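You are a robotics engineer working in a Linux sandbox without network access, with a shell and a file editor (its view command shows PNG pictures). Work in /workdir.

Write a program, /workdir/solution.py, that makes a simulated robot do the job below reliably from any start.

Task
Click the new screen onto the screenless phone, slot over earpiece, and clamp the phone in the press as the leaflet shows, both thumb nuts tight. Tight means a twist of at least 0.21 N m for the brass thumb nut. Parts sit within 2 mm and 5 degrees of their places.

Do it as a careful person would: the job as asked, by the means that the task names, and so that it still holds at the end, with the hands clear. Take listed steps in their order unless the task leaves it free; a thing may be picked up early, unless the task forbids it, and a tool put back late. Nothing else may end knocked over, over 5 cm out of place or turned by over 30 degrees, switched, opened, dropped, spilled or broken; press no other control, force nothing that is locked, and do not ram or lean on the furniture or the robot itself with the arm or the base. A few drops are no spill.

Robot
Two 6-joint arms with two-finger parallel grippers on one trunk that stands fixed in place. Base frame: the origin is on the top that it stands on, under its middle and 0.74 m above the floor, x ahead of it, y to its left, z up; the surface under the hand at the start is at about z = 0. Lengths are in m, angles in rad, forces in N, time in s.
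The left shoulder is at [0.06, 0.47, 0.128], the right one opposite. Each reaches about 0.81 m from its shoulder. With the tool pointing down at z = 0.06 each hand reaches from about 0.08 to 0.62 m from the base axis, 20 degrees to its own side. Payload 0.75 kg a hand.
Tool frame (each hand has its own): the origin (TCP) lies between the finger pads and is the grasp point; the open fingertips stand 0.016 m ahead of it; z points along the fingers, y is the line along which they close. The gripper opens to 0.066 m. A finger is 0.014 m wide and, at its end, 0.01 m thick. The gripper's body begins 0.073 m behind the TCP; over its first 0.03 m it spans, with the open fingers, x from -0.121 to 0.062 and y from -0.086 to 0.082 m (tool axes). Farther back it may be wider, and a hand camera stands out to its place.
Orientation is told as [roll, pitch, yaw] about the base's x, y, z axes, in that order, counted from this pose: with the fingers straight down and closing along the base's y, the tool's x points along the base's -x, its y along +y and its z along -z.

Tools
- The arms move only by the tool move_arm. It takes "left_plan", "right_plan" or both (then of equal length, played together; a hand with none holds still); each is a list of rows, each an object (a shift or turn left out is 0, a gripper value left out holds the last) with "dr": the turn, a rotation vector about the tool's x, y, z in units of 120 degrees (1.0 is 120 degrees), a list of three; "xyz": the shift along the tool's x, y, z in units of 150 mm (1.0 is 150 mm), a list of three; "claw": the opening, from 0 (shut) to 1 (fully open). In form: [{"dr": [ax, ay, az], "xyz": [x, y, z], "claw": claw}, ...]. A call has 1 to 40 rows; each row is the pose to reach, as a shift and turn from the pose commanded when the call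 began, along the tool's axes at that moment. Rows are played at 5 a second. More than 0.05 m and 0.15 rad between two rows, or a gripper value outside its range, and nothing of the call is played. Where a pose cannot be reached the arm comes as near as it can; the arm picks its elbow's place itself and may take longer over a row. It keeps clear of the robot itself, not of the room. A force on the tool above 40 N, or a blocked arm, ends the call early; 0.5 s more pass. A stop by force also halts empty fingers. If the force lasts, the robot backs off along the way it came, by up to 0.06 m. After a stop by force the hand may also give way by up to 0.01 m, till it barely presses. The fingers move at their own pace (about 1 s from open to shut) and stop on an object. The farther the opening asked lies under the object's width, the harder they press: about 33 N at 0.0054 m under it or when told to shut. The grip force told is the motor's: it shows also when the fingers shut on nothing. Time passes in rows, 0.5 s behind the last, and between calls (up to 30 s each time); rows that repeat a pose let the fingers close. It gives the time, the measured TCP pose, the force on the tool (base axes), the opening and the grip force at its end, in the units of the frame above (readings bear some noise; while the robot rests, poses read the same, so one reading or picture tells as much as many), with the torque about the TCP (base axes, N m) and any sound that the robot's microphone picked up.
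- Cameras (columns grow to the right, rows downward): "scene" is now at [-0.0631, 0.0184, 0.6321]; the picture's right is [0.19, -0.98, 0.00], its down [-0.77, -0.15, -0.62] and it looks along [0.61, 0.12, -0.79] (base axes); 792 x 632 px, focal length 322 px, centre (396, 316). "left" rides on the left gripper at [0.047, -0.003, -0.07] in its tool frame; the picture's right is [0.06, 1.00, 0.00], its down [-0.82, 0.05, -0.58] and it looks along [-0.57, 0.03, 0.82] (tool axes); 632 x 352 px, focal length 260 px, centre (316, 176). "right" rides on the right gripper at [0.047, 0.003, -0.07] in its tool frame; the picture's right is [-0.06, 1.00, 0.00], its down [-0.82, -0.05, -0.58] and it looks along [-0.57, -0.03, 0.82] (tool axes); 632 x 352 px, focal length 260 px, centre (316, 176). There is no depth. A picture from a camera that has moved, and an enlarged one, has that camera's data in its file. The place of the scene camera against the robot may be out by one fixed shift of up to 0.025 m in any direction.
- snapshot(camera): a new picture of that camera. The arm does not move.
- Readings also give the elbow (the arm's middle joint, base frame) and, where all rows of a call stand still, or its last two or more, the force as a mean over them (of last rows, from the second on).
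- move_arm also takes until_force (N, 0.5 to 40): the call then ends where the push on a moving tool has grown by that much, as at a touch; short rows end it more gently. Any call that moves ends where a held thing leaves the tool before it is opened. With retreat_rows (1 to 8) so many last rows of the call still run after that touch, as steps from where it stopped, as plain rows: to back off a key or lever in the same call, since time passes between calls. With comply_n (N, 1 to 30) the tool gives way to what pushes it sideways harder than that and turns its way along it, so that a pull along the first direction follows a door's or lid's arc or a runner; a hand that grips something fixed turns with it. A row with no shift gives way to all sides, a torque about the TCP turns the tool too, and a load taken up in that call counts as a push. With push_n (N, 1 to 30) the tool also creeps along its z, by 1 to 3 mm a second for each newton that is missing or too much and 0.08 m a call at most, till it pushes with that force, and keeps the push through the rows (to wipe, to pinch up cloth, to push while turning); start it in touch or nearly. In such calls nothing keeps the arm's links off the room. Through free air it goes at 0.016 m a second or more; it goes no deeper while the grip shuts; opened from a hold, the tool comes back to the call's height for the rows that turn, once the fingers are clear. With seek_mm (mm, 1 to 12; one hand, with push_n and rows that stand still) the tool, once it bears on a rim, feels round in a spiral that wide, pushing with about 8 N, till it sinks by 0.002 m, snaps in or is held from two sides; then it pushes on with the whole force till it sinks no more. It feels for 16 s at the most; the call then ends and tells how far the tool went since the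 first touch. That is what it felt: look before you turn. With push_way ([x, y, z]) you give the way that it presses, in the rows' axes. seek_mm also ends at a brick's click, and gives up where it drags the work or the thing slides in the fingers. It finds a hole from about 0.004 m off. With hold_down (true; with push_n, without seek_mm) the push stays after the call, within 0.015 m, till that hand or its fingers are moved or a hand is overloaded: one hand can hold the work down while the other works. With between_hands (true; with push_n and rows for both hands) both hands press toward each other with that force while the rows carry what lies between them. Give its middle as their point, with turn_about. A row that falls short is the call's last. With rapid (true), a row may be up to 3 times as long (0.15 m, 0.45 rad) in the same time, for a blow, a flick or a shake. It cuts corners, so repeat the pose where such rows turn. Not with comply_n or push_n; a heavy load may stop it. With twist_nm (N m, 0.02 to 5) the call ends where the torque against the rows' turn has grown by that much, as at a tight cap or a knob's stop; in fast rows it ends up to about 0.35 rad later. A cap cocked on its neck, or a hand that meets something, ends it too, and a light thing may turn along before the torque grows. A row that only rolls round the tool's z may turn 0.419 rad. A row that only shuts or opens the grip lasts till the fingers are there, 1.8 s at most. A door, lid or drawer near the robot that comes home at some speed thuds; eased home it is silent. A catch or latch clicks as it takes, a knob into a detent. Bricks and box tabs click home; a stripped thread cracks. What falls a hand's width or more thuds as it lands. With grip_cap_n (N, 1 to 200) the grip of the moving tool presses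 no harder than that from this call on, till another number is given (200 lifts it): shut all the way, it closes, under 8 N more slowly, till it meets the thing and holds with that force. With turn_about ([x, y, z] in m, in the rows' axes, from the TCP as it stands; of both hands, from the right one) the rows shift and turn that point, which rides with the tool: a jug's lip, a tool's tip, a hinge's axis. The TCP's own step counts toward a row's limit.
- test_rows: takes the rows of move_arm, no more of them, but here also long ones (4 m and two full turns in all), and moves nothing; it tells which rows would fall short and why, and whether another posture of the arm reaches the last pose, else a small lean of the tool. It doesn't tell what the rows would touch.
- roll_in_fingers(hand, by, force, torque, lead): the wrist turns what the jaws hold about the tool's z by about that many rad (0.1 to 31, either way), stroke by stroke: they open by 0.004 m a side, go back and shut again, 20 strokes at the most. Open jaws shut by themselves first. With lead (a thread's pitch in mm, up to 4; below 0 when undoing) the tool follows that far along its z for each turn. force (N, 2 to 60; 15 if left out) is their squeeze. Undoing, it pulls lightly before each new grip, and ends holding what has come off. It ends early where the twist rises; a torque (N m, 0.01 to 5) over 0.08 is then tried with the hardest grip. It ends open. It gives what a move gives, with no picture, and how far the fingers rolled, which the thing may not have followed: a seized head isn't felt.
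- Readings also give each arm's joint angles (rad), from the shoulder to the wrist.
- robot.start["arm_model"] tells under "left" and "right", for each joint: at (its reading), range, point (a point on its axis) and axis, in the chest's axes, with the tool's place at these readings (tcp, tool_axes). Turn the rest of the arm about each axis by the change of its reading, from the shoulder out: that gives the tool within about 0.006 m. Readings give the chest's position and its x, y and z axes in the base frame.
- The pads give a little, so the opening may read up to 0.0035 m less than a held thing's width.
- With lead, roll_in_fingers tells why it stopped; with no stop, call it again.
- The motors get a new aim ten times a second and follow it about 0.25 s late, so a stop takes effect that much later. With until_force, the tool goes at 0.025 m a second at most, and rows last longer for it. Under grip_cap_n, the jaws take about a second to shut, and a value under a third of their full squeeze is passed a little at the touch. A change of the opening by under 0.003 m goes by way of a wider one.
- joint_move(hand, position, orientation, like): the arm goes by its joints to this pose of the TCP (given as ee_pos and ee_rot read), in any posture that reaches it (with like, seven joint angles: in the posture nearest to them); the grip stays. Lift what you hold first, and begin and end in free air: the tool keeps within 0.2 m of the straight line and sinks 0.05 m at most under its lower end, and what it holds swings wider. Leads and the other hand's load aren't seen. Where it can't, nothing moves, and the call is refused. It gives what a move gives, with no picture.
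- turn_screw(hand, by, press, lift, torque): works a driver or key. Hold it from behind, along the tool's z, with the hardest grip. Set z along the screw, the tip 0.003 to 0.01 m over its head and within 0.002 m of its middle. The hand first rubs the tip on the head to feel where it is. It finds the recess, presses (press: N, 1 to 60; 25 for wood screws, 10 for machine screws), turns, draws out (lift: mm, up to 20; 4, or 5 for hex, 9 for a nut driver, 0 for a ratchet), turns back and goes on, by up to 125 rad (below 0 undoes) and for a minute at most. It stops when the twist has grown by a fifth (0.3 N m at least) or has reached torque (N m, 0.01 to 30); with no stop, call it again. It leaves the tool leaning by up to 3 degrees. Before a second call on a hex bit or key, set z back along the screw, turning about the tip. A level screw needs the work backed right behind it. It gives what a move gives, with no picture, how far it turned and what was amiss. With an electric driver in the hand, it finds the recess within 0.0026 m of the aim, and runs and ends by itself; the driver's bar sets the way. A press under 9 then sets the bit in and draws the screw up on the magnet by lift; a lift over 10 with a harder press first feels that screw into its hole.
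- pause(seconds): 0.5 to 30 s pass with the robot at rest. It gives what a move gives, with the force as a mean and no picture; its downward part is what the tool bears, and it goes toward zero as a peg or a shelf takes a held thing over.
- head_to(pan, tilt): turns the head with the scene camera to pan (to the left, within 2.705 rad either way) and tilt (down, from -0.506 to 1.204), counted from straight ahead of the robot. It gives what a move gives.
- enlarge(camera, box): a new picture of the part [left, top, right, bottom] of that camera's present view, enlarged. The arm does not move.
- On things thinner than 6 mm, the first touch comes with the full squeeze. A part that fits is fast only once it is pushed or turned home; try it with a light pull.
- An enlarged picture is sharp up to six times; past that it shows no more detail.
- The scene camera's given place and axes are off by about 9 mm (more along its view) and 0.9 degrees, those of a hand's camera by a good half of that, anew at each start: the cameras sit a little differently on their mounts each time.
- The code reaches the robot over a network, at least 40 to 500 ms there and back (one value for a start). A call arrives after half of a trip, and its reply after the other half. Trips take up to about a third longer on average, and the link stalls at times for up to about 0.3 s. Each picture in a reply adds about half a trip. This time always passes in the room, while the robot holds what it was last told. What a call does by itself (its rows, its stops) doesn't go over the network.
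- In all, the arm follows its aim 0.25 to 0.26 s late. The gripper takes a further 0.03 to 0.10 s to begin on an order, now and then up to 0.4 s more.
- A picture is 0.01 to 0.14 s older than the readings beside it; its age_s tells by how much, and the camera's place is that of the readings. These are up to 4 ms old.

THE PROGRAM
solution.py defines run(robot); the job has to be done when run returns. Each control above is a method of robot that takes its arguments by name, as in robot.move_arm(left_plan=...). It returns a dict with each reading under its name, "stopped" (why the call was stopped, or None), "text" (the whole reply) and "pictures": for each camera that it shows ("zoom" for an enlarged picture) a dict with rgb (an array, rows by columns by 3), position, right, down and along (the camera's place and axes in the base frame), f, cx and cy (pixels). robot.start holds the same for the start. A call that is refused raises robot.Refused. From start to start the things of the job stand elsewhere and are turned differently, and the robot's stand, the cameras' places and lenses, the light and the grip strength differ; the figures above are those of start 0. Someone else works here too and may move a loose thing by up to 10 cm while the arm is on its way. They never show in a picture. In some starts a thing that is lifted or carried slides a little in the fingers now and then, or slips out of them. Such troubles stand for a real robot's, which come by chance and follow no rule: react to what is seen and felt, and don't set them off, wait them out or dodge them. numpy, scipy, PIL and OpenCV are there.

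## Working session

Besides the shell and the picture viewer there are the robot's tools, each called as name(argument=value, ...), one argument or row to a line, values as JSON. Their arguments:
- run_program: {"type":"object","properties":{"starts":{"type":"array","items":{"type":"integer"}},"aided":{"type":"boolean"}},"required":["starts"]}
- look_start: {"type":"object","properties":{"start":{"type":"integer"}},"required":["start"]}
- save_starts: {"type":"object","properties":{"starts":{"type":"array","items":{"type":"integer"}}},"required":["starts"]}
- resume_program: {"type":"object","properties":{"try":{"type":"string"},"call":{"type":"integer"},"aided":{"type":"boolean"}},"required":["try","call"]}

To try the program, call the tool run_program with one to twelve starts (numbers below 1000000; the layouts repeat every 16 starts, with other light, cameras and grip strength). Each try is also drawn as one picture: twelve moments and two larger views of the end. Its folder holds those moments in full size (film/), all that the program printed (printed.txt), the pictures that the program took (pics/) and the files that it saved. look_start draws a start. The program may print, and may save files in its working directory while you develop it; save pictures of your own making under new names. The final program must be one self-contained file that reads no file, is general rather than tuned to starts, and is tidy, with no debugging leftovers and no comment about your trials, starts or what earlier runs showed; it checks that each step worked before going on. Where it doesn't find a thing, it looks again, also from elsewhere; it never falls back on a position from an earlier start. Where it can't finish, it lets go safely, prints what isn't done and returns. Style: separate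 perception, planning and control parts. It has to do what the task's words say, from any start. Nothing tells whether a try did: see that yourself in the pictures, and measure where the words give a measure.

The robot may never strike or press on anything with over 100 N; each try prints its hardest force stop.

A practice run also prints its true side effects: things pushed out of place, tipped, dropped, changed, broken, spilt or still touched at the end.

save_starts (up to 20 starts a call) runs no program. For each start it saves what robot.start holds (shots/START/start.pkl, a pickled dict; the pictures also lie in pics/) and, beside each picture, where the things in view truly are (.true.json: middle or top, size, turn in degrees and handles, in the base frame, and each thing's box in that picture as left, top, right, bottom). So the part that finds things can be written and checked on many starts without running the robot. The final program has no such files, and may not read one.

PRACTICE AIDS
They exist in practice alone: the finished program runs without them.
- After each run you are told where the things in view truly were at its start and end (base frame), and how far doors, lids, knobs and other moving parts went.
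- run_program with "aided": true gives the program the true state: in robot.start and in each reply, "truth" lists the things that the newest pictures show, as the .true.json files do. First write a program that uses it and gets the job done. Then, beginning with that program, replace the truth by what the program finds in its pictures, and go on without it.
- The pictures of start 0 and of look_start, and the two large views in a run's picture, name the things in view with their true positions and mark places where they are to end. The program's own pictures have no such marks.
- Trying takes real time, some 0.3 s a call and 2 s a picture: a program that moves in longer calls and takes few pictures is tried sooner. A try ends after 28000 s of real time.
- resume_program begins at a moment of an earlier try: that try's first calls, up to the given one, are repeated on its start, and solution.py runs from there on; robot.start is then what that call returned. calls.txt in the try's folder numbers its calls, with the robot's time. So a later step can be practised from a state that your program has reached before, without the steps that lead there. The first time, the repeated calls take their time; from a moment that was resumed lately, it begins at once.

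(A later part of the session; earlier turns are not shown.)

```bash
cd /workdir; cat src/a_head.py src/b_shapes.py src/c_vision.py
```

```text
"""Fit a new screen to a phone and clamp it in the screen press.

The program has four parts: geometry (poses and the shapes of the things),
perception (finding those shapes in pictures), control (moving the soft arms
precisely) and planning (grasps and the steps of the leaflet).
"""
import re
from collections import namedtuple
from functools import partial
from itertools import product

import cv2
import numpy as np
from scipy.spatial import ConvexHull
from scipy.spatial.transform import Rotation

MM = 1e-3
DEG = np.pi / 180


# =============================================================================
# Geometry
# =============================================================================

def pose(position=(0, 0, 0), turn=(0, 0, 0)):
    """A 4 x 4 pose from a position and a rotation vector."""
    T = np.eye(4)
    T[:3, :3] = cv2.Rodrigues(np.array(turn, float))[0]
    T[:3, 3] = position
    return T


def inv(T):
    out = np.eye(4)
    out[:3, :3] = T[:3, :3].T
    out[:3, 3] = -T[:3, :3].T @ T[:3, 3]
    return out


def between(A, B):
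    """Shift and turn (six numbers) from pose A to pose B, in A's axes."""
    D = inv(A) @ B
    return np.r_[D[:3, 3], Rotation.from_matrix(D[:3, :3]).as_rotvec()]


def moved(T, step):
    """The pose T after a shift and turn in its own axes."""
    return T @ pose(step[:3], step[3:])


def shifted(T, shift):
    """The pose T after a shift in the base's axes."""
    return pose(shift) @ T


def raised(T, height):
    return shifted(T, (0, 0, height))


def apply(T, points):
    return np.asarray(points, float) @ T[:3, :3].T + T[:3, 3]


def flat(x, y, z, yaw):
    return pose((x, y, z), (0, 0, yaw))


def yaw_of(T):
    return np.arctan2(T[1, 0], T[0, 0])


def tilt_of(T):
    return np.arccos(np.clip(T[2, 2], -1, 1))


def wrap(angle):
    return (angle + np.pi) % (2 * np.pi) - np.pi


def norm(v):
    return float(np.linalg.norm(v))


def spread(xy, z, tilt, yaw):
    """Standard deviations of a pose, given in mm and degrees."""
    return np.array([xy * MM, xy * MM, z * MM, tilt * DEG, tilt * DEG, yaw * DEG])


ANY = (0, 0, 0)
LIGHTER = (0.58, 0.58, 0.58)
DARKER = (-0.58, -0.58, -0.58)
BLUER = (-0.7, 0, 0.7)
LESS_RED = (-0.8, 0.6, 0)
REDDER = (1, 0, 0)


class Shape:
    """What a camera can see of a thing. Sizes are given in mm and kept in m.

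    Edges are points with a tangent. Their contrast is the change of colour
    from the left of the tangent to its right, or ANY. Rods are upright
    cylinders, whose outline depends on the view. Solids hide what is behind
    them. Patches (class, weight, x0, x1, y0, y1) tell the colours from above.
    """

    def __init__(self, length=0.0, width=0.0, top=0.0, symmetry=np.pi):
        self.length, self.width, self.top = length * MM, width * MM, top * MM
        self.symmetry = symmetry
        self.edges = np.zeros((0, 10))
        self.rods = []
        self.solids = []
        self.corners = []
        self.patches = []

    def _add(self, points, tangents, contrast, weight):
        rest = np.tile(np.r_[contrast, weight], (len(points), 1))
        self.edges = np.vstack([self.edges, np.c_[points * MM, tangents, rest]])

    def line(self, a, b, count, contrast=ANY, weight=1.0):
        a, b = np.array(a, float), np.array(b, float)
        t = (np.arange(count) + 0.8) / (count + 0.6)
        self._add(a + t[:, None] * (b - a), np.tile((b - a) / norm(b - a), (count, 1)), contrast, weight)

    def ring(self, x, y, z, radius, count, contrast=ANY, weight=1.0, start=0.0, sweep=2 * np.pi):
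        a = start + sweep * (np.arange(count) + 0.5) / count
        points = np.c_[x + radius * np.cos(a), y + radius * np.sin(a), np.full(count, z)]
        self._add(points, np.c_[-np.sin(a), np.cos(a), np.zeros(count)], contrast, weight)

    def frame(self, x0, x1, y0, y1, z, counts, contrast=ANY, weight=1.0, corner=0.0):
        """A level rectangle, with round corners if their radius is given."""
        c = corner
        self.line((x0 + c, y0, z), (x1 - c, y0, z), counts[0], contrast, weight)
        self.line((x1, y0 + c, z), (x1, y1 - c, z), counts[1], contrast, weight)
        self.line((x1 - c, y1, z), (x0 + c, y1, z), counts[0], contrast, weight)
        self.line((x0, y1 - c, z), (x0, y0 + c, z), counts[1], contrast, weight)
        if c:
            for k, (x, y) in enumerate([(x1 - c, y1 - c), (x0 + c, y1 - c), (x0 + c, y0 + c), (x1 - c, y0 + c)]):
                self.ring(x, y, z, c, 3, contrast, weight, k * np.pi / 2, np.pi / 2)

    def rod(self, x, y, z0, z1, radius, count, weight=1.0):
        self.rods.append((x * MM, y * MM, z0 * MM, z1 * MM, radius * MM, count, weight))

    def hull(self, points):
        self.corners.append(np.array(points, float) * MM)
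        self.solids.append(np.unique(ConvexHull(self.corners[-1]).equations.round(7), axis=0))

    def block(self, x0, x1, y0, y1, z0, z1, corner=0.0):
        c = 0.6 * corner
        outline = [(x, y) for x in (x0 + c, x1 - c) for y in (y0, y1)]
        outline += [(x, y) for x in (x0, x1) for y in (y0 + c, y1 - c)]
        self.hull([(x, y, z) for x, y in outline for z in (z0, z1)])

    def drum(self, x, y, z0, z1, radius):
        angles = np.arange(16) * np.pi / 8
        self.hull([(x + radius * np.cos(a), y + radius * np.sin(a), z) for a in angles for z in (z0, z1)])

    def sole(self, inset=0.0):
        """Points all over the underside."""
        x, y = self.length / 2 - inset, self.width / 2 - inset
        points = np.array([(a, b, 0) for a in np.linspace(-x, x, int(x / (4 * MM)) + 3) for b in np.linspace(-y, y, 7)])
        return points if self.symmetry else points[np.linalg.norm(points, axis=1) < 1.01 * x]

    def lowest(self, T):
        """The height of the lowest corner at a pose."""
        return apply(T, np.vstack(self.corners))[:, 2].min()

    def edges_from(self, eye):
        """All edges, with the rods' outlines as seen from a point."""
        parts = [self.edges]
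        for x, y, z0, z1, radius, count, weight in self.rods:
            bearing = np.arctan2(eye[1] - y, eye[0] - x)
            half = np.arccos(min(1.0, radius / max(np.hypot(eye[0] - x, eye[1] - y), 1e-6)))
            for a in (bearing - half, bearing + half):
                rows = np.tile([x + radius * np.cos(a), y + radius * np.sin(a), 0, 0, 0, 1, *ANY, weight], (count, 1))
                rows[:, 2] = z0 + (z1 - z0) * (np.arange(count) + 0.5) / count
                parts.append(rows)
        return np.vstack(parts)


class Body:
    """A shape (or a camera) with its pose, which may ride on another body."""

    def __init__(self, name, shape=None, local=None, parent=None):
        self.name, self.shape, self.parent = name, shape, parent
        self.local = np.eye(4) if local is None else local

    @property
    def world(self):
        return self.local if self.parent is None else self.parent.world @ self.local

    def attach(self, parent):
        world = self.world
        self.parent = parent
        self.put(world)

    def put(self, world):
        self.local = world if self.parent is None else inv(self.parent.world) @ world

    def rides_on(self, other):
        return self is other or (self.parent is not None and self.parent.rides_on(other))

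    def distance(self, points):
        """How far the nearest of the points is from the solids (negative inside)."""
        local = apply(inv(self.world), points)
        return min((local @ planes[:, :3].T + planes[:, 3]).max(axis=1).min() for planes in self.shape.solids)

    def tops(self, points):
        """How high the solids reach above the table at the points' places."""
        T, tops = inv(self.world), np.zeros(len(points))
        feet = apply(T, points * (1, 1, 0))
        for planes in self.shape.solids:
            slope = planes[:, :3] @ T[:3, 2]
            slope[np.abs(slope) < 1e-6] = 1e-6
            z = -(feet @ planes[:, :3].T + planes[:, 3]) / slope
            high, low = z[:, slope > 0].min(axis=1), z[:, slope < 0].max(axis=1)
            tops = np.maximum(tops, high * (high > low))
        return tops


def level_over(body, height):
    """A level pose over a body, at a height above the table."""
    return flat(*body.world[:2, 3], height, yaw_of(body.world))


STUD_X, STUD_TOP, RIB_TOP = 84 * MM, 61 * MM, 14 * MM
THREAD_LEAD = 1.25 * MM / (2 * np.pi)
FINGER_TIP = np.array([4.0, 0, 15.8]) * MM
FULL_GAP = 66 * MM


def surround(colour, half_length, half_width, weight):
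    """Patches that ask for another colour all round a rectangle."""
    x, y = half_length, half_width
    boxes = [(-x, x, y + 5, y + 9), (-x, x, -y - 9, -y - 5), (x + 5, x + 9, -y, y), (-x - 9, -x - 5, -y, y)]
    return [(colour, -weight / 4, *box) for box in boxes]


def press_shape():
    x, y = 111.65, 45.25
    s = Shape(2 * x, 2 * y, 14)
    s.frame(-x, x, -y, y, 13.3, (30, 14))
    s.frame(-x, x, -y, y, 0.5, (14, 6), weight=0.3)
    s.block(-x, x, -y, y, 0, 13.3)
    for k in (-1, 1):
        s.line((k * 133.5, -11.7, 5.5), (k * 133.5, 11.7, 5.5), 5)
        for j in (-1, 1):
            s.line((k * x, j * 11.7, 5.5), (k * 133.5, j * 11.7, 5.5), 4)
        s.ring(k * 124, 0, 8.8, 4.5, 10, weight=0.5)
        s.block(k * x, k * 133.5, -11.7, 11.7, 0, 5.4)
        s.rod(k * 84, 0, 15, 58.8, 3.9, 16)
        s.ring(k * 84, 0, 13.8, 3.9, 12)
        s.ring(k * 84, 0, 43.6, 3.9, 12, weight=0.5)
        s.ring(k * 84, 0, 60.8, 2.9, 12)
        s.drum(k * 84, 0, 13.8, 58.8, 3.9)
    s.patches = [('grey', 1, -108, 108, -42, 42)] + surround('grey', 111, 45, 0.9)
    return s


def mould_shape():
    x, y, floor, wall = 96.9, 25.9, 7.7, 11.8
    s = Shape(2 * x, 2 * y, 8)
    s.block(-x, x, -y, y, 0, floor)
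    for k in (-1, 1):
        s.ring(k * 84, 0, floor, 4.87, 16)
        for z, weight in ((floor, 1), (0.2, 0.4)):
            s.line((k * x, -y, z), (k * x, y, z), 10, weight=weight)
            s.line((-48.8, k * y, z), (48.8, k * y, z), 18, weight=weight)
            for j in (-1, 1):
                s.line((k * 65.7, j * y, z), (k * x, j * y, z), 6, weight=weight)
        for end in (64, 65.7):
            s.line((k * end, -30, wall), (k * end, 30, wall), 8, weight=0.5)
        s.block(k * 48.8, k * 65.7, -32.8, 32.8, 0, floor)
        s.block(k * 64, k * 65.7, -32.8, 32.8, 0, wall)
        for j in (-1, 1):
            s.line((k * 48.8, j * 32.8, wall), (k * 65.7, j * 32.8, wall), 4)
            s.line((k * 48.8, j * 32.8, 0.2), (k * 65.7, j * 32.8, 0.2), 4, weight=0.4)
            s.line((k * 48.8, j * 31, wall), (k * 64, j * 31, wall), 3, weight=0.4)
            s.line((k * 48.8, j * y, floor), (k * 48.8, j * 30, floor), 2)
            s.block(k * 48.8, k * 65.7, j * 31, j * 32.8, 0, wall)
    s.patches = [('green', 1, -94, 94, -22, 22)] + surround('green', 97, 29, 0.5)
    return s


def slab_shape(x, y, top, colour):
    """The pad or the plate: a slab with a hole for each stud."""
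    s = Shape(2 * x, 2 * y, top)
    s.frame(-x, x, -y, y, top - 0.3, (32, 12))
    s.frame(-x, x, -y, y, 0.25, (24, 8), weight=0.4)
    s.block(-x, x, -y, y, 0, top - 0.3)
    for k in (-1, 1):
        s.ring(k * 84, 0, top - 0.3, 4.85, 16)
    s.patches = [(colour, 1, 3 - x, x - 3, 3 - y, y - 3)] + surround(colour, x, y + 3, 0.8)
    return s


def phone_shape():
    """The open phone, with its earpiece toward -x."""
    x, y, floor = 62.45, 29.42, 5.5
    s = Shape(2 * x, 2 * y, floor, symmetry=2 * np.pi)
    s.frame(-x, x, -y, y, 6.7, (18, 8), LESS_RED, 0.5, corner=7.9)
    s.frame(-58.67, 58.67, -25.58, 25.58, floor, (18, 8), DARKER, 0.7, corner=4.7)
    s.frame(-22.05, 46.1, -20, 20, floor, (16, 10), LIGHTER)
    s.frame(-44.1, -30.1, -14, 14, floor, (4, 8), BLUER)
    s.frame(-56.1, -51.1, -8, 8, floor, (1, 4), LIGHTER)
    s.ring(-53.6, 15, floor, 2.3, 8, LIGHTER)
    s.block(-x, x, -y, y, 0, floor, corner=7.9)
    s.patches = [('brass', 0.6, -42, -32, -12, 12), ('dim', 0.4, -19, 43, -17, 17), ('brass', -0.5, -24, 50, -22, 22),
                 ('brass', -0.3, -58, -50, -20, 20), ('dark', -0.2, -28, -25, -20, 20), ('dark', -0.2, 49, 55, -20, 20)]
    return s


def screen_shape():
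    """The screen, with its slot toward -x."""
    x, y, top = 61, 28.13, 2
    s = Shape(2 * x, 2 * y, top, symmetry=2 * np.pi)
    s.frame(-x, x, -y, y, top, (18, 10), DARKER, 0.7, corner=7)
    s.frame(-45.76, 45.76, -25.3, 25.3, top, (20, 12), LIGHTER)
    s.frame(47.8, 57.7, -26.8, -15, top, (3, 3), REDDER)
    s.frame(-54.75, -51.9, -5.5, 5.5, top, (0, 3), LIGHTER)
    s.ring(-53.3, 14.9, top, 1.57, 6, LIGHTER)
    s.block(-x, x, -y, y, 0, top, corner=7)
    s.patches = [('dim', 0.35, -42, 42, -22, 22), ('white', 0.2, -58, -49, -24, -10), ('white', 0.2, 49, 58, -8, 24),
                 ('green', 0.25, 50, 56, -24, -16), ('green', -0.3, -58, 44, -24, 24), ('white', -0.2, -42, 42, -22, 22)]
    return s


def nut_shape():
    """A thumb nut: a wheel with a hub under it."""
    s = Shape(30, 30, 16, symmetry=0)
    s.ring(0, 0, 15.55, 15, 40)
    s.ring(0, 0, 15.55, 4.35, 16)
    s.ring(0, 0, 4.2, 15, 32, weight=0.6)
    s.ring(0, 0, 0.1, 8.7, 24)
    s.ring(0, 0, 0.1, 4.35, 16)
    s.rod(0, 0, 5, 14.5, 15, 4, 0.5)
    s.drum(0, 0, 4.2, 15.55, 15)
    s.drum(0, 0, 0.1, 4.2, 8.7)
    s.patches = [('brass', 1, -10, 10, -10, 10)] + surround('brass', 15, 15, 0.7)
    return s


def mat_shape(x, y, rows, half_length):
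    """A mat with its middle at x, y, and the raised blocks on which parts are laid out."""
    s = Shape()
    s.block(x - 115, x + 115, y - 125, y + 125, 0, 4)
    for row in rows:
        s.block(-half_length, half_length, row - 21.5, row + 21.5, 0, 14)
    return s


def robot_shape(shoulders):
    """The mast and the arms' feet."""
    s = Shape()
    s.drum(0, 0, 0, 800, 30)
    s.drum(0, 0, 0, 25, 60)
    for x, y, _ in shoulders:
        s.drum(x / MM, y / MM, 0, 160, 75)
        s.drum(x / MM, y / MM, 0, 20, 105)
    return s


def finger_shape(k):
    """The finger on the tool's side k (1 or -1), in the tool's axes with the gripper shut."""
    s = Shape()
    s.line((8, -k * 0.13, 15.85), (-0.84, -k * 0.2, 15.72), 10)
    s.line((-0.84, -k * 0.2, 15.72), (-18.88, k * 4.73, -35), 30)
    s.line((8.82, k * 2.0, 15.84), (16.1, k * 17.4, -20), 30)
    s.line((2.4, k * 1.9, -1.3), (7.16, k * 4.15, -25), 12)
    return s


def blade_shape(k):
    """The room that a finger takes, a little widened."""
    s = Shape()
    s.hull([(x, k * y, z) for x, y, z in [(-1.5, -0.8, 16.5), (9.6, -0.8, 16.5), (-1.5, 2.8, 16.5), (9.6, 2.8, 16.5),
                                         (-27, 6, -55), (-27, 28, -55), (24, 6, -55), (24, 30, -55),
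                                         (18, 20, -22), (-15, 20, -22)]])
    s.block(10, 27, k * 3, k * 27, -55, -30)
    s.block(-30, 28, k * 3, k * 45, -75, -55)
    return s


def gripper_shape():
    """The room that the gripper's body takes: rail, housing, camera and wrist."""
    s = Shape()
    s.block(-30, 30, -86, 86, -105, -73)
    s.block(-121, -30, -30, 30, -150, -73)
    s.hull([(x, y, z) for x, z in [(30, -82), (64, -58), (77, -77), (43, -101)] for y in (-22, 22)])
< truncated lines 389-474 >
            if np.all(b < 0):
                continue
            cross = a / np.where(np.abs(a - b) < 1e-12, 1e-12, a - b)
            enter = np.where(a > 0, np.where(b > 0, 2.0, cross), 0.0).max(axis=1)
            leave = np.where((a <= 0) & (b > 0), cross, 1.0).min(axis=1)
            out |= enter < leave
    return out


def patch_points(view, body, box, blockers):
    """The visible ones of 21 points on a colour patch (x0, x1, y0, y1) of a body."""
    grid = [(x * MM, y * MM, body.shape.top) for x in np.linspace(*box[:2], 7) for y in np.linspace(*box[2:], 3)]
    points = apply(body.world, grid)
    others = [other for other in blockers if other is not body]
    return points[view.inside(view.project(points)[0]) & ~hidden(points, view.camera.world[:3, 3], others)]


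def colour_share(view, body, blockers):
    """The share of a body's visible patches that have their colour."""
    shares, weights = [], []
    for name, weight, *box in body.shape.patches:
        u, v = view.project(patch_points(view, body, box, blockers))[0].round().astype(int).T
        if weight > 0 and len(u):
            shares.append(view.colour(name)[v, u].mean())
            weights.append(weight * len(u))
    return float(np.average(shares, weights=weights)) if shares else 0.0


class Sight:
    """The edges of one body that one view should show."""

    def __init__(self, view, body, blockers):
        self.view, self.body = view, body
        eye = view.camera.world[:3, 3]
        edges = body.shape.edges_from(apply(inv(body.world), eye))
        points = apply(body.world, edges[:, :3])
        pixels, local = view.project(points)
        keep = np.flatnonzero(view.inside(pixels) & (local[:, 2] > 0.01))
        self.index = keep[~hidden(points[keep], eye, set(blockers) | {body})]
        self.edges = edges[self.index]
        self.found = np.zeros((len(self.index), 2))
        self.trust = np.zeros(len(self.index))
        self.update()

    def update(self):
        T = self.body.world
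        self.points = apply(T, self.edges[:, :3])
        self.pixels, local = self.view.project(self.points)
        ahead = self.view.project(self.points + 1e-4 * self.edges[:, 3:6] @ T[:3, :3].T)[0] - self.pixels
        self.tangent = ahead / np.maximum(np.linalg.norm(ahead, axis=1, keepdims=True), 1e-9)
        self.normal = np.c_[-self.tangent[:, 1], self.tangent[:, 0]]
        self.per_mm = self.view.f * MM / np.maximum(local[:, 2], 0.01)

    def measure(self, reach):
        """Look across each edge, up to reach (mm), for the nearest clear step in colour."""
        if not len(self.edges):
            return
        window = np.maximum(reach * self.per_mm, 1.5)
        step = max(0.5, window.max() / 24)
        offsets = step * np.arange(-int(window.max() / step) - 3, int(window.max() / step) + 4)
        image = self.view.smooth(0.6 if step < 1 else 1.2)
        across = self.pixels[:, None] + offsets[None, :, None] * self.normal[:, None]
        strips = []
        for along in (-1.5, 0.0, 1.5):
            at = (across + along * self.tangent[:, None]).astype(np.float32)
            strips.append(cv2.remap(image, at[..., 0], at[..., 1], cv2.INTER_CUBIC, borderMode=cv2.BORDER_REPLICATE))
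        profile = sum(strips) / 3
        slope = np.gradient(profile, step, axis=1)
        contrast = self.edges[:, 6:9]
        strength = np.where(contrast.any(axis=1)[:, None], np.einsum('nlc,nc->nl', slope, contrast),
                            np.linalg.norm(slope, axis=2))
        askew = np.linalg.norm(strips[2] - strips[0], axis=2) / 3
        clear = np.maximum(strength - askew - 1.5, 0) / (profile.mean(axis=2) + 40)
        clear = clear / (clear + 0.04)
        peak = np.zeros(strength.shape, bool)
        peak[:, 1:-1] = (strength[:, 1:-1] >= strength[:, :-2]) & (strength[:, 1:-1] > strength[:, 2:])
        peak &= (np.abs(offsets) <= window[:, None]) & self.view.inside(across, 1)
        worth = peak * clear * np.exp(-(offsets / window[:, None]) ** 2)
        rows, best = np.arange(len(worth)), np.clip(worth.argmax(axis=1), 1, len(offsets) - 2)
        before, middle, after = (strength[rows, best + k] for k in (-1, 0, 1))
        fine = np.clip(0.5 * (before - after) / np.minimum(before - 2 * middle + after, -1e-6), -0.5, 0.5)
        self.found = self.pixels + (offsets[best] + fine * step)[:, None] * self.normal
        self.trust = np.where(worth[rows, best] > 0.05, clear[rows, best], 0.0)

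    def misses(self):
        return np.einsum('ni,ni->n', self.found - self.pixels, self.normal)

    def agreement(self):
        """The share of the expected edges that the picture shows in their place."""
        if len(self.edges) < 8:
            return 0.0
        good = (self.trust > 0) & (np.abs(self.misses()) < np.maximum(0.9, 0.35 * self.per_mm))
        return float(np.average(good, weights=self.edges[:, 9]))


def image_motion(view, body, points, free):
    """How the points' pixels move with each free body's six pose numbers."""
    camera = view.camera.world
    local = apply(inv(camera), points)
    depth = np.maximum(local[:, 2], 0.01)
    lens = np.zeros((len(points), 2, 3))
    lens[:, 0, 0] = lens[:, 1, 1] = view.f / depth
    lens[:, :, 2] = -view.f * local[:, :2] / depth[:, None] ** 2
    lens = lens @ camera[:3, :3].T
    J = np.zeros((len(points), 2, 6 * len(free)))
    for k, mover in enumerate(free):
        sign = int(body.rides_on(mover)) - int(view.camera.rides_on(mover))
        if sign:
            T = mover.world
            J[:, :, 6 * k:6 * k + 3] = sign * lens @ T[:3, :3]
            J[:, :, 6 * k + 3:6 * k + 6] = sign * np.cross((points - T[:3, 3])[:, None], lens) @ T[:3, :3]
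    return J


class Fit:
    """Moves free bodies until their shapes lie on the pictures.

    pairs lists (view, body); free maps a body to the spread of its pose about
    where it is now; blockers are the bodies that may hide edges.
    """

    def __init__(self, pairs, free, blockers):
        self.pairs, self.free, self.blockers = pairs, list(free), blockers
        self.start = [body.local.copy() for body in self.free]
        self.sigma = np.concatenate([free[body] for body in self.free])
        self.sights = []

    def offset(self):
        return np.concatenate([between(T, body.local) for T, body in zip(self.start, self.free)])

    def step(self, change):
        for k, body in enumerate(self.free):
            body.local = moved(body.local, change[6 * k:6 * k + 6])

    def undo(self):
        for T, body in zip(self.start, self.free):
            body.local = T.copy()

    def look(self):
        self.sights = [Sight(view, body, self.blockers) for view, body in self.pairs]
        return self.sights

    def search(self, blurs=(5.0, 2.5, 1.2), trials=3000):
        """A random search over blurred edge and colour maps (blurs in mm), for poses that are far off."""
        rng = np.random.default_rng(0)
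        width = None
        for blur in blurs:
            terms = [term for sight in self.look() for term in self._search_terms(sight, blur)]
            if not terms:
                break
            stiffness = sum(np.einsum('nia,nib->ab', J, J) / scale ** 2 for _, _, J, _, _, scale in terms)
            stiffness /= sum(len(term[1]) for term in terms)
            for reach, count in ((width, 2 * trials), (blur, trials)):
                precision = np.diag(self.sigma ** -2.0) + (stiffness / reach ** 2 if reach else 0)
                root = np.linalg.cholesky(np.linalg.inv(precision))
                if reach == width:
                    best = np.zeros(len(self.sigma))
                changes = best + np.vstack([0 * best, rng.standard_normal((count, len(best))) @ root.T])
                score = -0.006 * (((changes + self.offset()) / self.sigma) ** 2).sum(axis=1)
                score += self._search_score(terms, changes.astype(np.float32))
                best = changes[score.argmax()]
            self.step(best)
            width = blur * 1.1
        return self

    def _search_terms(self, sight, blur):
        view, body = sight.view, sight.body
        if len(sight.edges) < 6:
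            return
        scale = float(np.median(sight.per_mm))
        shrink = max(1, int(blur * scale / 2))
        sigma = max(0.6 * blur * scale / shrink, 0.6)

        def soften(image, grow):
            if grow:
                image = cv2.dilate(image, np.ones((2 * int(0.4 * blur * scale) + 1,) * 2, np.uint8))
            small = cv2.resize(image, None, fx=1 / shrink, fy=1 / shrink, interpolation=cv2.INTER_AREA)
            return cv2.GaussianBlur(small, (0, 0), sigma)

        def term(maps, layer, points, weights):
            pixels = (view.project(points)[0] + 0.5) / shrink
            return maps, pixels, image_motion(view, body, points, self.free) / shrink, layer, weights, scale / shrink

        some = slice(None, None, max(1, len(sight.edges) // 120))
        layer = np.round(np.arctan2(sight.normal[some, 1], sight.normal[some, 0]) * 8 / np.pi).astype(int) % 8
        weights = sight.edges[some, 9]
        yield term(np.array([soften(m, True) for m in view.ridges()]), layer, sight.points[some], weights / weights.sum())
        for name, weight, *box in body.shape.patches:
            points = patch_points(view, body, box, self.blockers)
            if len(points):
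                yield term(soften(view.colour(name), False)[None], 0, points, np.full(len(points), weight / 35))

    @staticmethod
    def _search_score(terms, changes):
        score = 0
        for maps, pixels, J, layer, weights, _ in terms:
            at = (pixels.reshape(-1) + changes @ J.reshape(-1, J.shape[2]).T.astype(np.float32)).astype(int)
            u, v = np.clip(at[:, 0::2], 0, maps.shape[2] - 1), np.clip(at[:, 1::2], 0, maps.shape[1] - 1)
            score = score + maps[layer, v, u] @ weights
        return score

    def refine(self, reaches=(3.0, 2.0, 1.2, 0.8, 0.5, 0.5)):
        """Robust least squares on the edges, in ever narrower windows (mm)."""
        for k, reach in enumerate(reaches):
            if k in (0, len(reaches) - 2):
                self.look()
            for sight in self.sights:
                sight.measure(reach)
            for _ in range(3):
                H, g = np.diag(self.sigma ** -2.0), -self.offset() / self.sigma ** 2
                for sight in self.sights:
                    J = np.einsum('ni,nia->na', sight.normal, image_motion(sight.view, sight.body, sight.points, self.free))
                    miss, weight = sight.misses(), self.weights(sight, reach)
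                    H, g = H + J.T @ (J * weight[:, None]), g + J.T @ (weight * miss)
                self.step(np.linalg.solve(H, g))
                for sight in self.sights:
                    sight.update()
        return self

    @staticmethod
    def weights(sight, reach):
        soft = np.maximum(0.35 * reach * sight.per_mm, 0.45)
        noise = 0.5 ** 2 + (0.2 * sight.per_mm) ** 2
        return sight.trust * sight.edges[:, 9] / noise / (1 + (sight.misses() / soft) ** 2)

    def agreement(self, body=None, view=None):
        """The worst agreement among the sights of this body or view that show enough."""
        shares = [s.agreement() for s in self.sights
                  if body in (None, s.body) and view in (None, s.view) and len(s.edges) >= 8]
        return min(shares, default=0.0)

    def overall(self, view, bodies):
        """The agreement of all that a view should show of these bodies, or None if that is too little."""
        sights = [s for s in self.sights if s.view is view and s.body in bodies]
        counts = [len(s.edges) * (len(s.edges) >= 8) for s in sights]
        return float(np.average([s.agreement() for s in sights], weights=counts)) if sum(counts) >= 25 else None


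def candidates(view, shape, height, area, count=3, tilt=0.0):
    """The best places (score, pose) by its colours for a shape in an area (x0, x1, y0, y1), flat or tilted sideways."""
    cell = 3 * MM if shape.length > 0.05 else 1.5 * MM
    margin = int((shape.length / 2 + 15 * MM) / cell)
    corners = np.array([(x, y) for x in area[:2] for y in area[2:]])
    lens = np.array([[view.f, 0, view.centre[0]], [0, view.f, view.centre[1]], [0, 0, 1]]) @ inv(view.camera.world)[:3]
    ray = view.camera.world[:3, 3] - (*corners.mean(axis=0), height)
    found = []
    for yaw in np.arange(0, max(shape.symmetry, DEG), 5 * DEG):
        T = flat(0, 0, height, yaw) @ pose(turn=(tilt, 0, 0))
        plane = pose(apply(T, (0, 0, shape.top)) * (0, 0, 1))
        plane[:2, :2] = T[:2, :2] - np.outer(ray[:2] / ray[2], T[2, :2])
        if np.linalg.det(plane) < 0.25:
            continue
        extent = corners @ np.linalg.inv(plane[:2, :2]).T
        low = extent.min(axis=0)
        grid = np.array([[0, cell, low[0] - margin * cell], [cell, 0, low[1] - margin * cell], [0, 0, 0], [0, 0, 1]])
        i, j, score = patch_scores(view, shape, lens @ plane @ grid, (np.ptp(extent, axis=0) / cell).astype(int) + 1, margin, cell)
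        ground = (low + cell * np.c_[i, j]) @ plane[:2, :2].T
        score[((ground < area[0::2]) | (ground > area[1::2])).any(axis=1)] = 0
        for _ in range(count if len(i) else 0):
            k = score.argmax()
            found.append((float(score[k]), shifted(T, (*(ground[k] - shape.top * T[:2, 2]), 0))))
            score[np.hypot(i - i[k], j - j[k]) < 0.7 * shape.width / cell] = 0
    best = []
    for score, T in sorted(found, key=lambda item: -item[0]):
        if len(best) < count and score > 0.1 and all(norm(T[:3, 3] - other[:3, 3]) > 0.7 * shape.width for _, other in best):
            best.append((score, T))
    return best


def patch_scores(view, shape, warp, size, margin, cell):
    """The cells of a grid (laid on the picture by warp) that show a shape's main colour, and how well all its colours fit."""
    n, m = size
    sums = {name: cv2.integral(cv2.warpPerspective(view.colour(name), warp, (m + 2 * margin, n + 2 * margin),
                                                   flags=cv2.INTER_LINEAR | cv2.WARP_INVERSE_MAP))
            for name in {patch[0] for patch in shape.patches}}
    i, j = np.mgrid[:n, :m].reshape(2, -1)
    score = np.ones(len(i))
    for k, (name, weight, *box) in enumerate(shape.patches):
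        i0, i1, j0, j1 = np.round(np.array(box) * MM / cell).astype(int) + margin + (0, 1, 0, 1)
        S = sums[name]
        if k == 0:
            total = S[i1:i1 + n, j1:j1 + m] - S[i0:i0 + n, j1:j1 + m] - S[i1:i1 + n, j0:j0 + m] + S[i0:i0 + n, j0:j0 + m]
            keep = total.ravel() > 0.3 * (i1 - i0) * (j1 - j0)
            i, j, score = i[keep], j[keep], score[keep]
        total = S[i + i1, j + j1] - S[i + i0, j + j1] - S[i + i1, j + j0] + S[i + i0, j + j0]
        mean = np.clip(total / ((i1 - i0) * (j1 - j0)), 0, 1)
        score *= (0.04 + 0.96 * (mean if weight > 0 else 1 - mean)) ** abs(weight)
    return i, j, score
```

```bash
cd /workdir; tail -8 src/b_shapes.py; sed -n 1,85p src/c_vision.py; cat src/d_bench.py
```

```text
    s = Shape()
    s.block(-30, 30, -86, 86, -105, -73)
    s.block(-121, -30, -30, 30, -150, -73)
    s.hull([(x, y, z) for x, z in [(30, -82), (64, -58), (77, -77), (43, -101)] for y in (-22, 22)])
    s.block(-40, 40, -45, 45, -240, -105)
    return s


# =============================================================================
# Perception
# =============================================================================

def ramp(x, low, high):
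    return np.clip((x - low) / (high - low), 0, 1)


class View:
    """One picture and the camera body that took it."""

    def __init__(self, picture, camera):
        self.camera = camera
        self.rgb = np.ascontiguousarray(picture['rgb'][:, :, :3], np.float32)
        self.f = float(picture['f'])
        self.centre = np.array([picture['cx'], picture['cy']], float) - 0.5
        self.size = np.array(self.rgb.shape[1::-1])
        self._maps = {}

    def project(self, points):
        local = apply(inv(self.camera.world), points)
        depth = np.maximum(local[..., 2], 1e-3)
        return self.centre + self.f * local[..., :2] / depth[..., None], local

    def inside(self, pixels, margin=3):
        return np.all((pixels >= margin) & (pixels <= self.size - 1 - margin), axis=-1)

    def smooth(self, sigma):
        if sigma not in self._maps:
            self._maps[sigma] = cv2.GaussianBlur(self.rgb, (0, 0), sigma)
        return self._maps[sigma]

    def colour(self, name):
        """How much each pixel (0 to 1) belongs to a colour class."""
        if name not in self._maps:
            r, g, b = np.moveaxis(self.smooth(0.7), 2, 0) + 6
            value = np.maximum(np.maximum(r, g), b)
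            light = max(np.percentile(value, 85), 120)
            warmth = (r - b) / value
            if name == 'green':
                out = ramp((g - r) / g, 0.15, 0.3) * ramp((g - b) / g, 0.03, 0.12)
            elif name == 'red':
                out = ramp((r - g) / r, 0.47, 0.57)
            elif name == 'brass':
                out = ramp((g - b) / g, 0.32, 0.44) * ramp((r - g) / r, 0.55, 0.47) * ramp((r - g) / r, -0.15, -0.05)
            elif name == 'dark':
                out = ramp(value / light, 0.46, 0.24) * ramp(np.abs(warmth), 0.5, 0.35)
            elif name == 'dim':
                out = ramp(value / light, 0.75, 0.5) * ramp(np.abs(warmth), 0.5, 0.35)
            elif name == 'white':
                out = ramp(np.minimum(g, b) / light, 0.55, 0.8)
            else:
                usual = np.percentile(warmth[value > 0.6 * light], 75)
                out = ramp(usual - warmth, 0.06, 0.12) * ramp(value / light, 0.35, 0.45) * ramp((g - r) / g, 0.25, 0.15)
            self._maps[name] = out.astype(np.float32)
        return self._maps[name]

    def ridges(self):
        """Edge strength (0 to 1) for eight directions of the edge's normal."""
        if 'ridges' not in self._maps:
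            image = self.smooth(1.0)
            scale = 8 * (image.mean(axis=2, keepdims=True) + 40)
            gx, gy = cv2.Sobel(image, -1, 1, 0) / scale, cv2.Sobel(image, -1, 0, 1) / scale
            xx, xy, yy = (gx * gx).sum(2), (gx * gy).sum(2), (gy * gy).sum(2)
            maps = []
            for a in np.arange(8) * np.pi / 8:
                across = np.maximum(xx * np.cos(a) ** 2 + 2 * xy * np.cos(a) * np.sin(a) + yy * np.sin(a) ** 2, 0)
                strength = np.maximum(np.sqrt(across) - 1.5 * np.sqrt(np.maximum(xx + yy - across, 0)) - 0.008, 0)
                maps.append((strength / (strength + 0.03)).astype(np.float32))
            self._maps['ridges'] = maps
        return self._maps['ridges']


def hidden(points, eye, bodies):
    """Which of the points the bodies' solids hide from the eye."""
    out = np.zeros(len(points), bool)
    for body in bodies:
        T = inv(body.world)
        start, end = apply(T, points), apply(T, eye)
        for planes in body.shape.solids:
            a = start @ planes[:, :3].T + planes[:, 3] + 0.12 * MM
            b = planes[:, :3] @ end + planes[:, 3] + 0.12 * MM
            if np.all(b < 0):
                continue
            cross = a / np.where(np.abs(a - b) < 1e-12, 1e-12, a - b)
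class Trouble(Exception):
    """Something did not go as planned."""


def demand(condition, complaint):
    if not condition:
        raise Trouble(complaint)


def camera_pose(picture):
    u, _, v = np.linalg.svd(np.c_[picture['right'], picture['down'], picture['along']])
    T = pose(picture['position'])
    T[:3, :3] = u @ v
    return T


class Bench:
    """Keeps track of where the things are, with the scene camera and the hands' cameras."""

    PRESS_AREA = (0.15, 0.48, -0.3, 0.3)
    WHOLE_AREA = (-0.05, 0.62, -0.62, 0.62)
    TILTS = np.array([(18, 0, 0), (-18, 0, 0), (0, 15, 0), (0, -15, 0)]) * DEG
    NUT_TILTS = [tilt * DEG * np.array([np.cos(a), np.sin(a), 0]) for tilt, ways in ((180, 1), (90, 12), (28, 6), (155, 4))
                 for a in np.arange(ways) * 2 * np.pi / ways]
    SURE, LIKELY = 0.94, 0.68

    def __init__(self, robot, arms):
        self.robot, self.arms = robot, arms
        self.scene = Body('scene camera', local=camera_pose(robot.start['pictures']['scene']))
        self.overview = View(robot.start['pictures']['scene'], self.scene)
        self.press = Body('press', press_shape())
        self.mould = Body('mould', mould_shape())
        self.phone = Body('phone', phone_shape())
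        self.screen = Body('screen', screen_shape())
        self.pad = Body('pad', slab_shape(96.9, 28.0, 8, 'dark'))
        self.plate = Body('plate', slab_shape(99.85, 27.05, 10, 'red'))
        self.nuts = [Body('nut', nut_shape()) for _ in range(2)]
        self.loose = [self.mould, self.plate, self.pad, self.screen, self.phone] + self.nuts
        self.known = []
        self.stack = [self.press]
        self.fixtures = [Body('robot', robot_shape([arm.chain.shoulder for arm in arms]))]

    def blockers(self):
        return self.known + [body for arm in self.arms for body in arm.bulk]

    def around(self, points, without):
        """The things that may be near these points."""
        low, high = points.min(axis=0)[:2] - 0.14, points.max(axis=0)[:2] + 0.14
        return self.fixtures + [body for body in self.known if body not in without
                                and np.all((body.world[:2, 3] > low) & (body.world[:2, 3] < high))]

    def ground(self, points, without):
        """How high the things stand at these points' places, but for those left out."""
        return np.max([body.tops(points) for body in self.around(points, without)], axis=0)

    def room(self, points, without):
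        """How far points keep from the table and from the things, but for those left out."""
        return min(points[:, 2].min(), *(body.distance(points) for body in self.around(points, without)))

    def lay_flat(self, part):
        """Set a part that seems to lie level right on what is under it."""
        T = part.world
        heights = self.ground(apply(T, part.shape.sole(5 * MM)), [part])
        fall, ray = T[2, 3] - heights.max(), (self.scene.world - T)[:3, 3]
        if tilt_of(T) < (2.5 if part.shape.symmetry else 7) * DEG and abs(fall) < 3.5 * MM:
            if np.mean(heights > heights.max() - 0.5 * MM) > 0.5:
                part.local = flat(*(T[:3, 3] - ray * fall / ray[2]), yaw_of(T))

    # ----- pictures -----

    def new_overview(self):
        self.overview = View(self.robot.snapshot(camera='scene')['pictures']['scene'], self.scene)

    def zoom(self, T, shape, margin=25 * MM):
        """An enlarged scene picture round a shape at a pose."""
        pixels = self.overview.project(apply(T, np.vstack(shape.corners)))[0]
        size = self.overview.size
        border = margin * self.overview.f / norm(T[:3, 3] - self.scene.world[:3, 3])
        box = size * np.clip(((np.ptp(pixels, axis=0) + 2 * border) / size).max(), 1 / 6, 1)
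        corner = np.clip((pixels.min(axis=0) + pixels.max(axis=0) - box) / 2, 0, size - box)
        reply = self.robot.enlarge(camera='scene', box=[int(v) for v in np.r_[corner, corner + box]])
        return View(reply['pictures']['zoom'], self.scene)

    # ----- finding things from afar -----

    def survey(self):
        """Find the press and the loose parts. Their known heights correct the scene camera."""
        self.new_overview()
        views = {self.press: self.find_press()}
        for part in self.loose:
            views[part] = self.find(part)
        self.level_scene({body: view for body, view in views.items() if view is not None})
        for part, mat in ((self.screen, mat_shape(22, -8, (0, -86), 50)), (self.pad, mat_shape(0, 0, (-82, 0, 82), 77))):
            if part in self.known and abs(part.world[2, 3] - RIB_TOP) < 5 * MM:
                self.fixtures.append(Body('mat', mat, level_over(part, 0)))
        for part in self.known[1:]:
            self.lay_flat(part)

    def find_press(self):
        found = []
        for _, T in candidates(self.overview, self.press.shape, 0, self.PRESS_AREA, 4):
            self.press.local, given = T, self.scene.local.copy()
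            view = self.zoom(T, self.press.shape, 35 * MM)
            fit = Fit([(view, self.press)], {self.press: spread(12, 18, 0.8, 4)}, []).search((6, 3, 1.5)).refine()
            found.append((fit.agreement(), self.press.local, view))
            if fit.agreement() > 0.7:
                break
        agreement, self.press.local, view = max(found, key=lambda item: item[0], default=(0, None, None))
        demand(agreement > 0.5, 'the press is not to be seen')
        self.known.append(self.press)
        self.move_all(raised(np.eye(4), -self.press.world[2, 3]))
        return view

    def move_all(self, change):
        for body in [self.scene] + self.known + self.fixtures[1:]:
            if body.parent is None:
                body.local = change @ body.local

    def level_scene(self, views):
        """Tilt and lift the whole scene so that the things that lie flat come to their heights."""
        rows, misses = [], []
        for body in views:
            x, y, z = body.world[:3, 3]
            height = 0 if body is self.press or body in self.nuts else RIB_TOP
            if body is not self.mould and tilt_of(body.world) < 3 * DEG and abs(z - height) < 10 * MM:
                weight = 0.3 if body in self.nuts else 1.0
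                rows.append(weight * np.array([1, y, -x]))
                misses.append(weight * (height - z))
        rows, misses = np.vstack([rows, [[0, 0.07, 0], [0, 0, 0.07]]]), np.r_[misses, 0, 0]
        lift, roll, pitch = np.linalg.lstsq(rows, misses, rcond=None)[0]
        self.move_all(pose((0, 0, lift), (roll, pitch, 0)))
        self.press.local = flat(*self.press.world[:2, 3], 0, yaw_of(self.press.world))
        Fit([(views[self.press], self.press)], {self.press: spread(2, 1.5, 0.1, 0.5)}, self.blockers()).refine()

    def places(self, part, view, area, fallen):
        """Where a part may lie by its colours: on the bench and, if it may have fallen, on the press or against it."""
        found = candidates(view, part.shape, 2 * MM if part in self.nuts else RIB_TOP - 4 * MM, area, 4)
        x, y = self.press.world[:2, 3]
        for height in (26 * MM, 46 * MM) if fallen else ():
            found += candidates(view, part.shape, height, (x - 0.07, x + 0.07, y - 0.13, y + 0.13), 1)
        for tilt in np.array([30, -30, 55, -55]) * DEG if fallen and part.shape.symmetry else ():
            height = abs(np.sin(tilt)) * part.shape.width / 2 + 3 * MM
            found += candidates(view, part.shape, height, (x - 0.1, x + 0.1, y - 0.13, y + 0.13), 1, tilt)
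        found = sorted((item for item in found if not self.taken(item[1], part)), key=lambda item: -item[0])
        return [T for score, T in found if score > 0.4 * found[0][0]]

    def guesses(self, part, close, area, fallen):
        """Views, poses and their spreads from which to fit a part: first as its colours suggest, then tilted."""
        shape, seen = part.shape, []
        for T in self.places(part, close or self.overview, area, fallen):
            views = [view for view, other in seen if norm((T - other)[:2, 3]) < 30 * MM]
            seen.append((close or (views[0] if views else self.zoom(T, shape, 35 * MM)), T))
            for tilt in (2, 9):
                yield *seen[-1], spread(8, 8, tilt, 5) if shape.symmetry else spread(5, 5, tilt / 2, 0.01)
        middle = pose((0, 0, 0.6 * shape.top))
        for (view, T), turn in product(seen[:3], self.TILTS if shape.symmetry else self.NUT_TILTS):
            turned, ray = T @ middle @ pose(turn=turn) @ inv(middle), (view.camera.world - T)[:3, 3]
            T = shifted(turned, ray * (max(shape.lowest(T) - 0.14 * shape.length, 1 * MM) - shape.lowest(turned)) / ray[2])
            yield view, T, spread(8, 8, 9, 7) if shape.symmetry else spread(4, 4, 8, 0.01)

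    def match(self, part, view, sigma, fallen):
        """Fit a part from where it is put. Gives how well its edges agree, less if it seems not to rest on anything."""
        fit = Fit([(view, part)], {part: sigma}, self.blockers()).search((6, 3, 1.5)).refine()
        if len(fit.sights[0].edges) < 0.35 * len(part.shape.edges) or colour_share(view, part, self.blockers()) < 0.45:
            return 0.0
        bearing, doubt = (part.shape.sole(), 2 * MM) if part.shape.symmetry else (np.vstack(part.shape.corners), 7 * MM)
        gap = self.room(apply(part.world, bearing), [part]) if fallen else 0.0
        return fit.agreement() - 0.12 * ramp(abs(gap), doubt, doubt + 4 * MM)

    def find(self, part, close=None, area=WHOLE_AREA, fallen=False):
        """Look for a loose part in the overview or in a hand's view. Gives the view that shows it, or None."""
        self.forget(part)
        best = (self.LIKELY, part.local, None)
        for count, (view, part.local, sigma) in enumerate(self.guesses(part, close, area, fallen)):
            best = max(best, (self.match(part, view, sigma, fallen), part.local, view), key=lambda item: item[0])
            if best[0] > self.SURE - count * (0.005 if fallen else 0.05) and best[2] is not None:
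                break
        _, part.local, view = best
        if view is not None:
            self.known.append(part)
        return view

    def taken(self, T, part):
        """Whether this place belongs to a part that could be mistaken for the given one."""
        rivals = self.nuts + [self.phone] if part in self.nuts else []
        for other in rivals:
            if other in self.known:
                x, y, _ = np.abs(apply(inv(other.world), T[:3, 3]))
                if x < other.shape.length / 2 and y < other.shape.width / 2:
                    return True
        return False

    def forget(self, part):
        part.attach(None)
        self.known = [body for body in self.known if body is not part]
        self.stack = [body for body in self.stack if body is not part]

    def is_bare(self, T, shape):
        """Whether the overview shows nothing but the table where a shape would lie."""
        x, y = shape.length / 2 + 10 * MM, shape.width / 2 + 20 * MM
        grid = [(a, b, 0) for a in np.linspace(-x, x, 21) for b in np.linspace(-y, y, 11)]
        pixels = self.overview.project(apply(T, grid))[0]
        if not self.overview.inside(pixels).all():
            return False
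        u, v = pixels.round().astype(int).T
        return np.mean(sum(self.overview.colour(name)[v, u] for name in ('grey', 'dark', 'green', 'red', 'brass'))) < 0.02

    # ----- measuring from nearby -----

    def sight_part(self, arm, part, wide):
        """Measure the hand against a part that lies before it. Tells whether the part is there."""
        view = arm.picture()
        for search in sorted({wide, True}):
            free = {arm.hand: spread(10, 8, 3, 3) if search else spread(2, 2, 0.7, 0.7)}
            fit = Fit([(view, part)], free, self.blockers())
            if search:
                fit.search((8, 4, 2))
            off = fit.refine().offset()
            if fit.agreement() > 0.6 and norm(off[:3]) < 20 * MM and norm(off[3:]) < 9 * DEG:
                arm.learn()
                return True
            fit.undo()
        return False

    @staticmethod
    def shows(view, body):
        return bool(view.inside(view.project(body.world[:3, 3])[0]))

    def align_with_arm(self, arm):
        """Remove the scene camera's sideways error, from a hand's look at the press."""
        view, read = arm.picture(), arm.hand.world
        pairs = [(view, body) for body in self.known if self.shows(view, body)]
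        best = (0, None)
        for shift in [(0, 0)] + [(x, y) for x in (-0.018, 0.018) for y in (-0.018, 0.018)]:
            arm.hand.local = shifted(read, (*shift, 0))
            fit = Fit(pairs, {arm.hand: spread(14, 8, 3, 3)}, self.blockers()).search((10, 5, 2.5)).refine()
            best = max(best, (fit.agreement(self.press), arm.hand.local), key=lambda item: item[0])
            if best[0] > 0.7:
                break
        if best[0] < 0.5:
            arm.hand.local = read
            return False
        change = pose((*(read - best[1])[:2, 3], 0))
        self.move_all(change)
        arm.hand.local = change @ best[1]
        arm.learn()
        return True

    def sight_nut(self, arm, nut):
        """Measure the hand against the press, and how high a nut stands on its stud."""
        close, far = arm.picture(), self.zoom(self.press.world, self.press.shape, 10 * MM)
        below = [body for body in self.stack if body is not nut]
        height = spread(0.1, 3, 0.1, 0.01)
        for guides in ([], below + [nut], below):
            before = [(body, body.local) for body in (arm.hand, nut, self.scene)]
            if guides:
                Fit([(far, nut)], {nut: height}, self.blockers()).search((2.5, 1.2))
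                Fit([(close, body) for body in guides], {arm.hand: spread(5, 5, 2, 2)}, self.blockers()).search().refine()
                Fit([(close, nut), (far, nut)], {nut: height}, self.blockers()).search((2.5, 1.2))
            free = {arm.hand: spread(2, 2, 0.7, 0.7), self.scene: spread(0.1, 0.1, 0.02, 0.02), nut: height / 3}
            fit = Fit([(view, body) for view in (close, far) for body in below + [nut]], free, self.blockers())
            fit.refine((2.0, 1.2, 0.8, 0.5, 0.5))
            if fit.agreement(nut, close) > 0.75 and (fit.overall(close, below) or 0) > 0.55:
                arm.learn()
                return True
            for body, local in before:
                body.local = local
        return False

    def sight_fallen(self, arm, part):
        """Measure a part that lies anyhow: against the hand first, and then both against the scene."""
        part.attach(arm.hand)
        seen = self.sight_stack(arm, part, True, part)
        part.attach(None)
        self.lay_flat(part)
        return seen

    def sight_stack(self, arm, part, wide, focus=None):
        """Measure the hand, and a part that is held or lies there, against the press and what is on it."""
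        focus = focus or self.press
        close, far = arm.picture(), self.zoom(focus.world, focus.shape, (10 if focus is self.press else 35) * MM)
        below = [body for body in self.stack if body is not part]
        for search in sorted({wide, True}):
            before = [(body, body.local) for body in [arm.hand, part, self.scene] + below]
            if search:
                own = spread(4.5, 4, 5, 3) if part.shape.symmetry else spread(3.5, 3.5, 5, 0.01)
                if part.rides_on(arm.hand):
                    Fit([(close, part)], {part: own}, self.blockers()).search((5, 2.5, 1.2)).refine()
                pairs = [(close, body) for body in below] + ([(far, part)] if part.rides_on(arm.hand) else [])
                Fit(pairs, {arm.hand: spread(7, 6, 2, 2)}, self.blockers()).search((6, 3, 1.5)).refine()
                if not part.rides_on(arm.hand):
                    Fit([(close, part), (far, part)], {part: own}, self.blockers()).search((5, 2.5, 1.2))
            free = {arm.hand: spread(2, 2, 0.7, 0.7) if search else spread(0.5, 0.3, 0.2, 0.2),
                    self.scene: spread(0.1, 0.1, 0.02, 0.02),
                    part: spread(1, 1, 1, 0.7 if part.shape.symmetry else 0.01)}
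            free.update({body: spread(0.3, 0.05, 0.03, 0.2 if body.shape.symmetry else 0.01) for body in below[1:]})
            fit = Fit([(view, body) for view in (close, far) for body in below + [part]], free, self.blockers())
            fit.refine((2.0, 1.2, 0.8, 0.5, 0.5))
            ties = [share for share in (fit.overall(close, below), fit.overall(far, [part])) if share is not None]
            if fit.agreement(part, close) > 0.55 and ties and min(ties) > 0.45:
                arm.learn()
                return True
            for body, local in before:
                body.local = local
        return False
```

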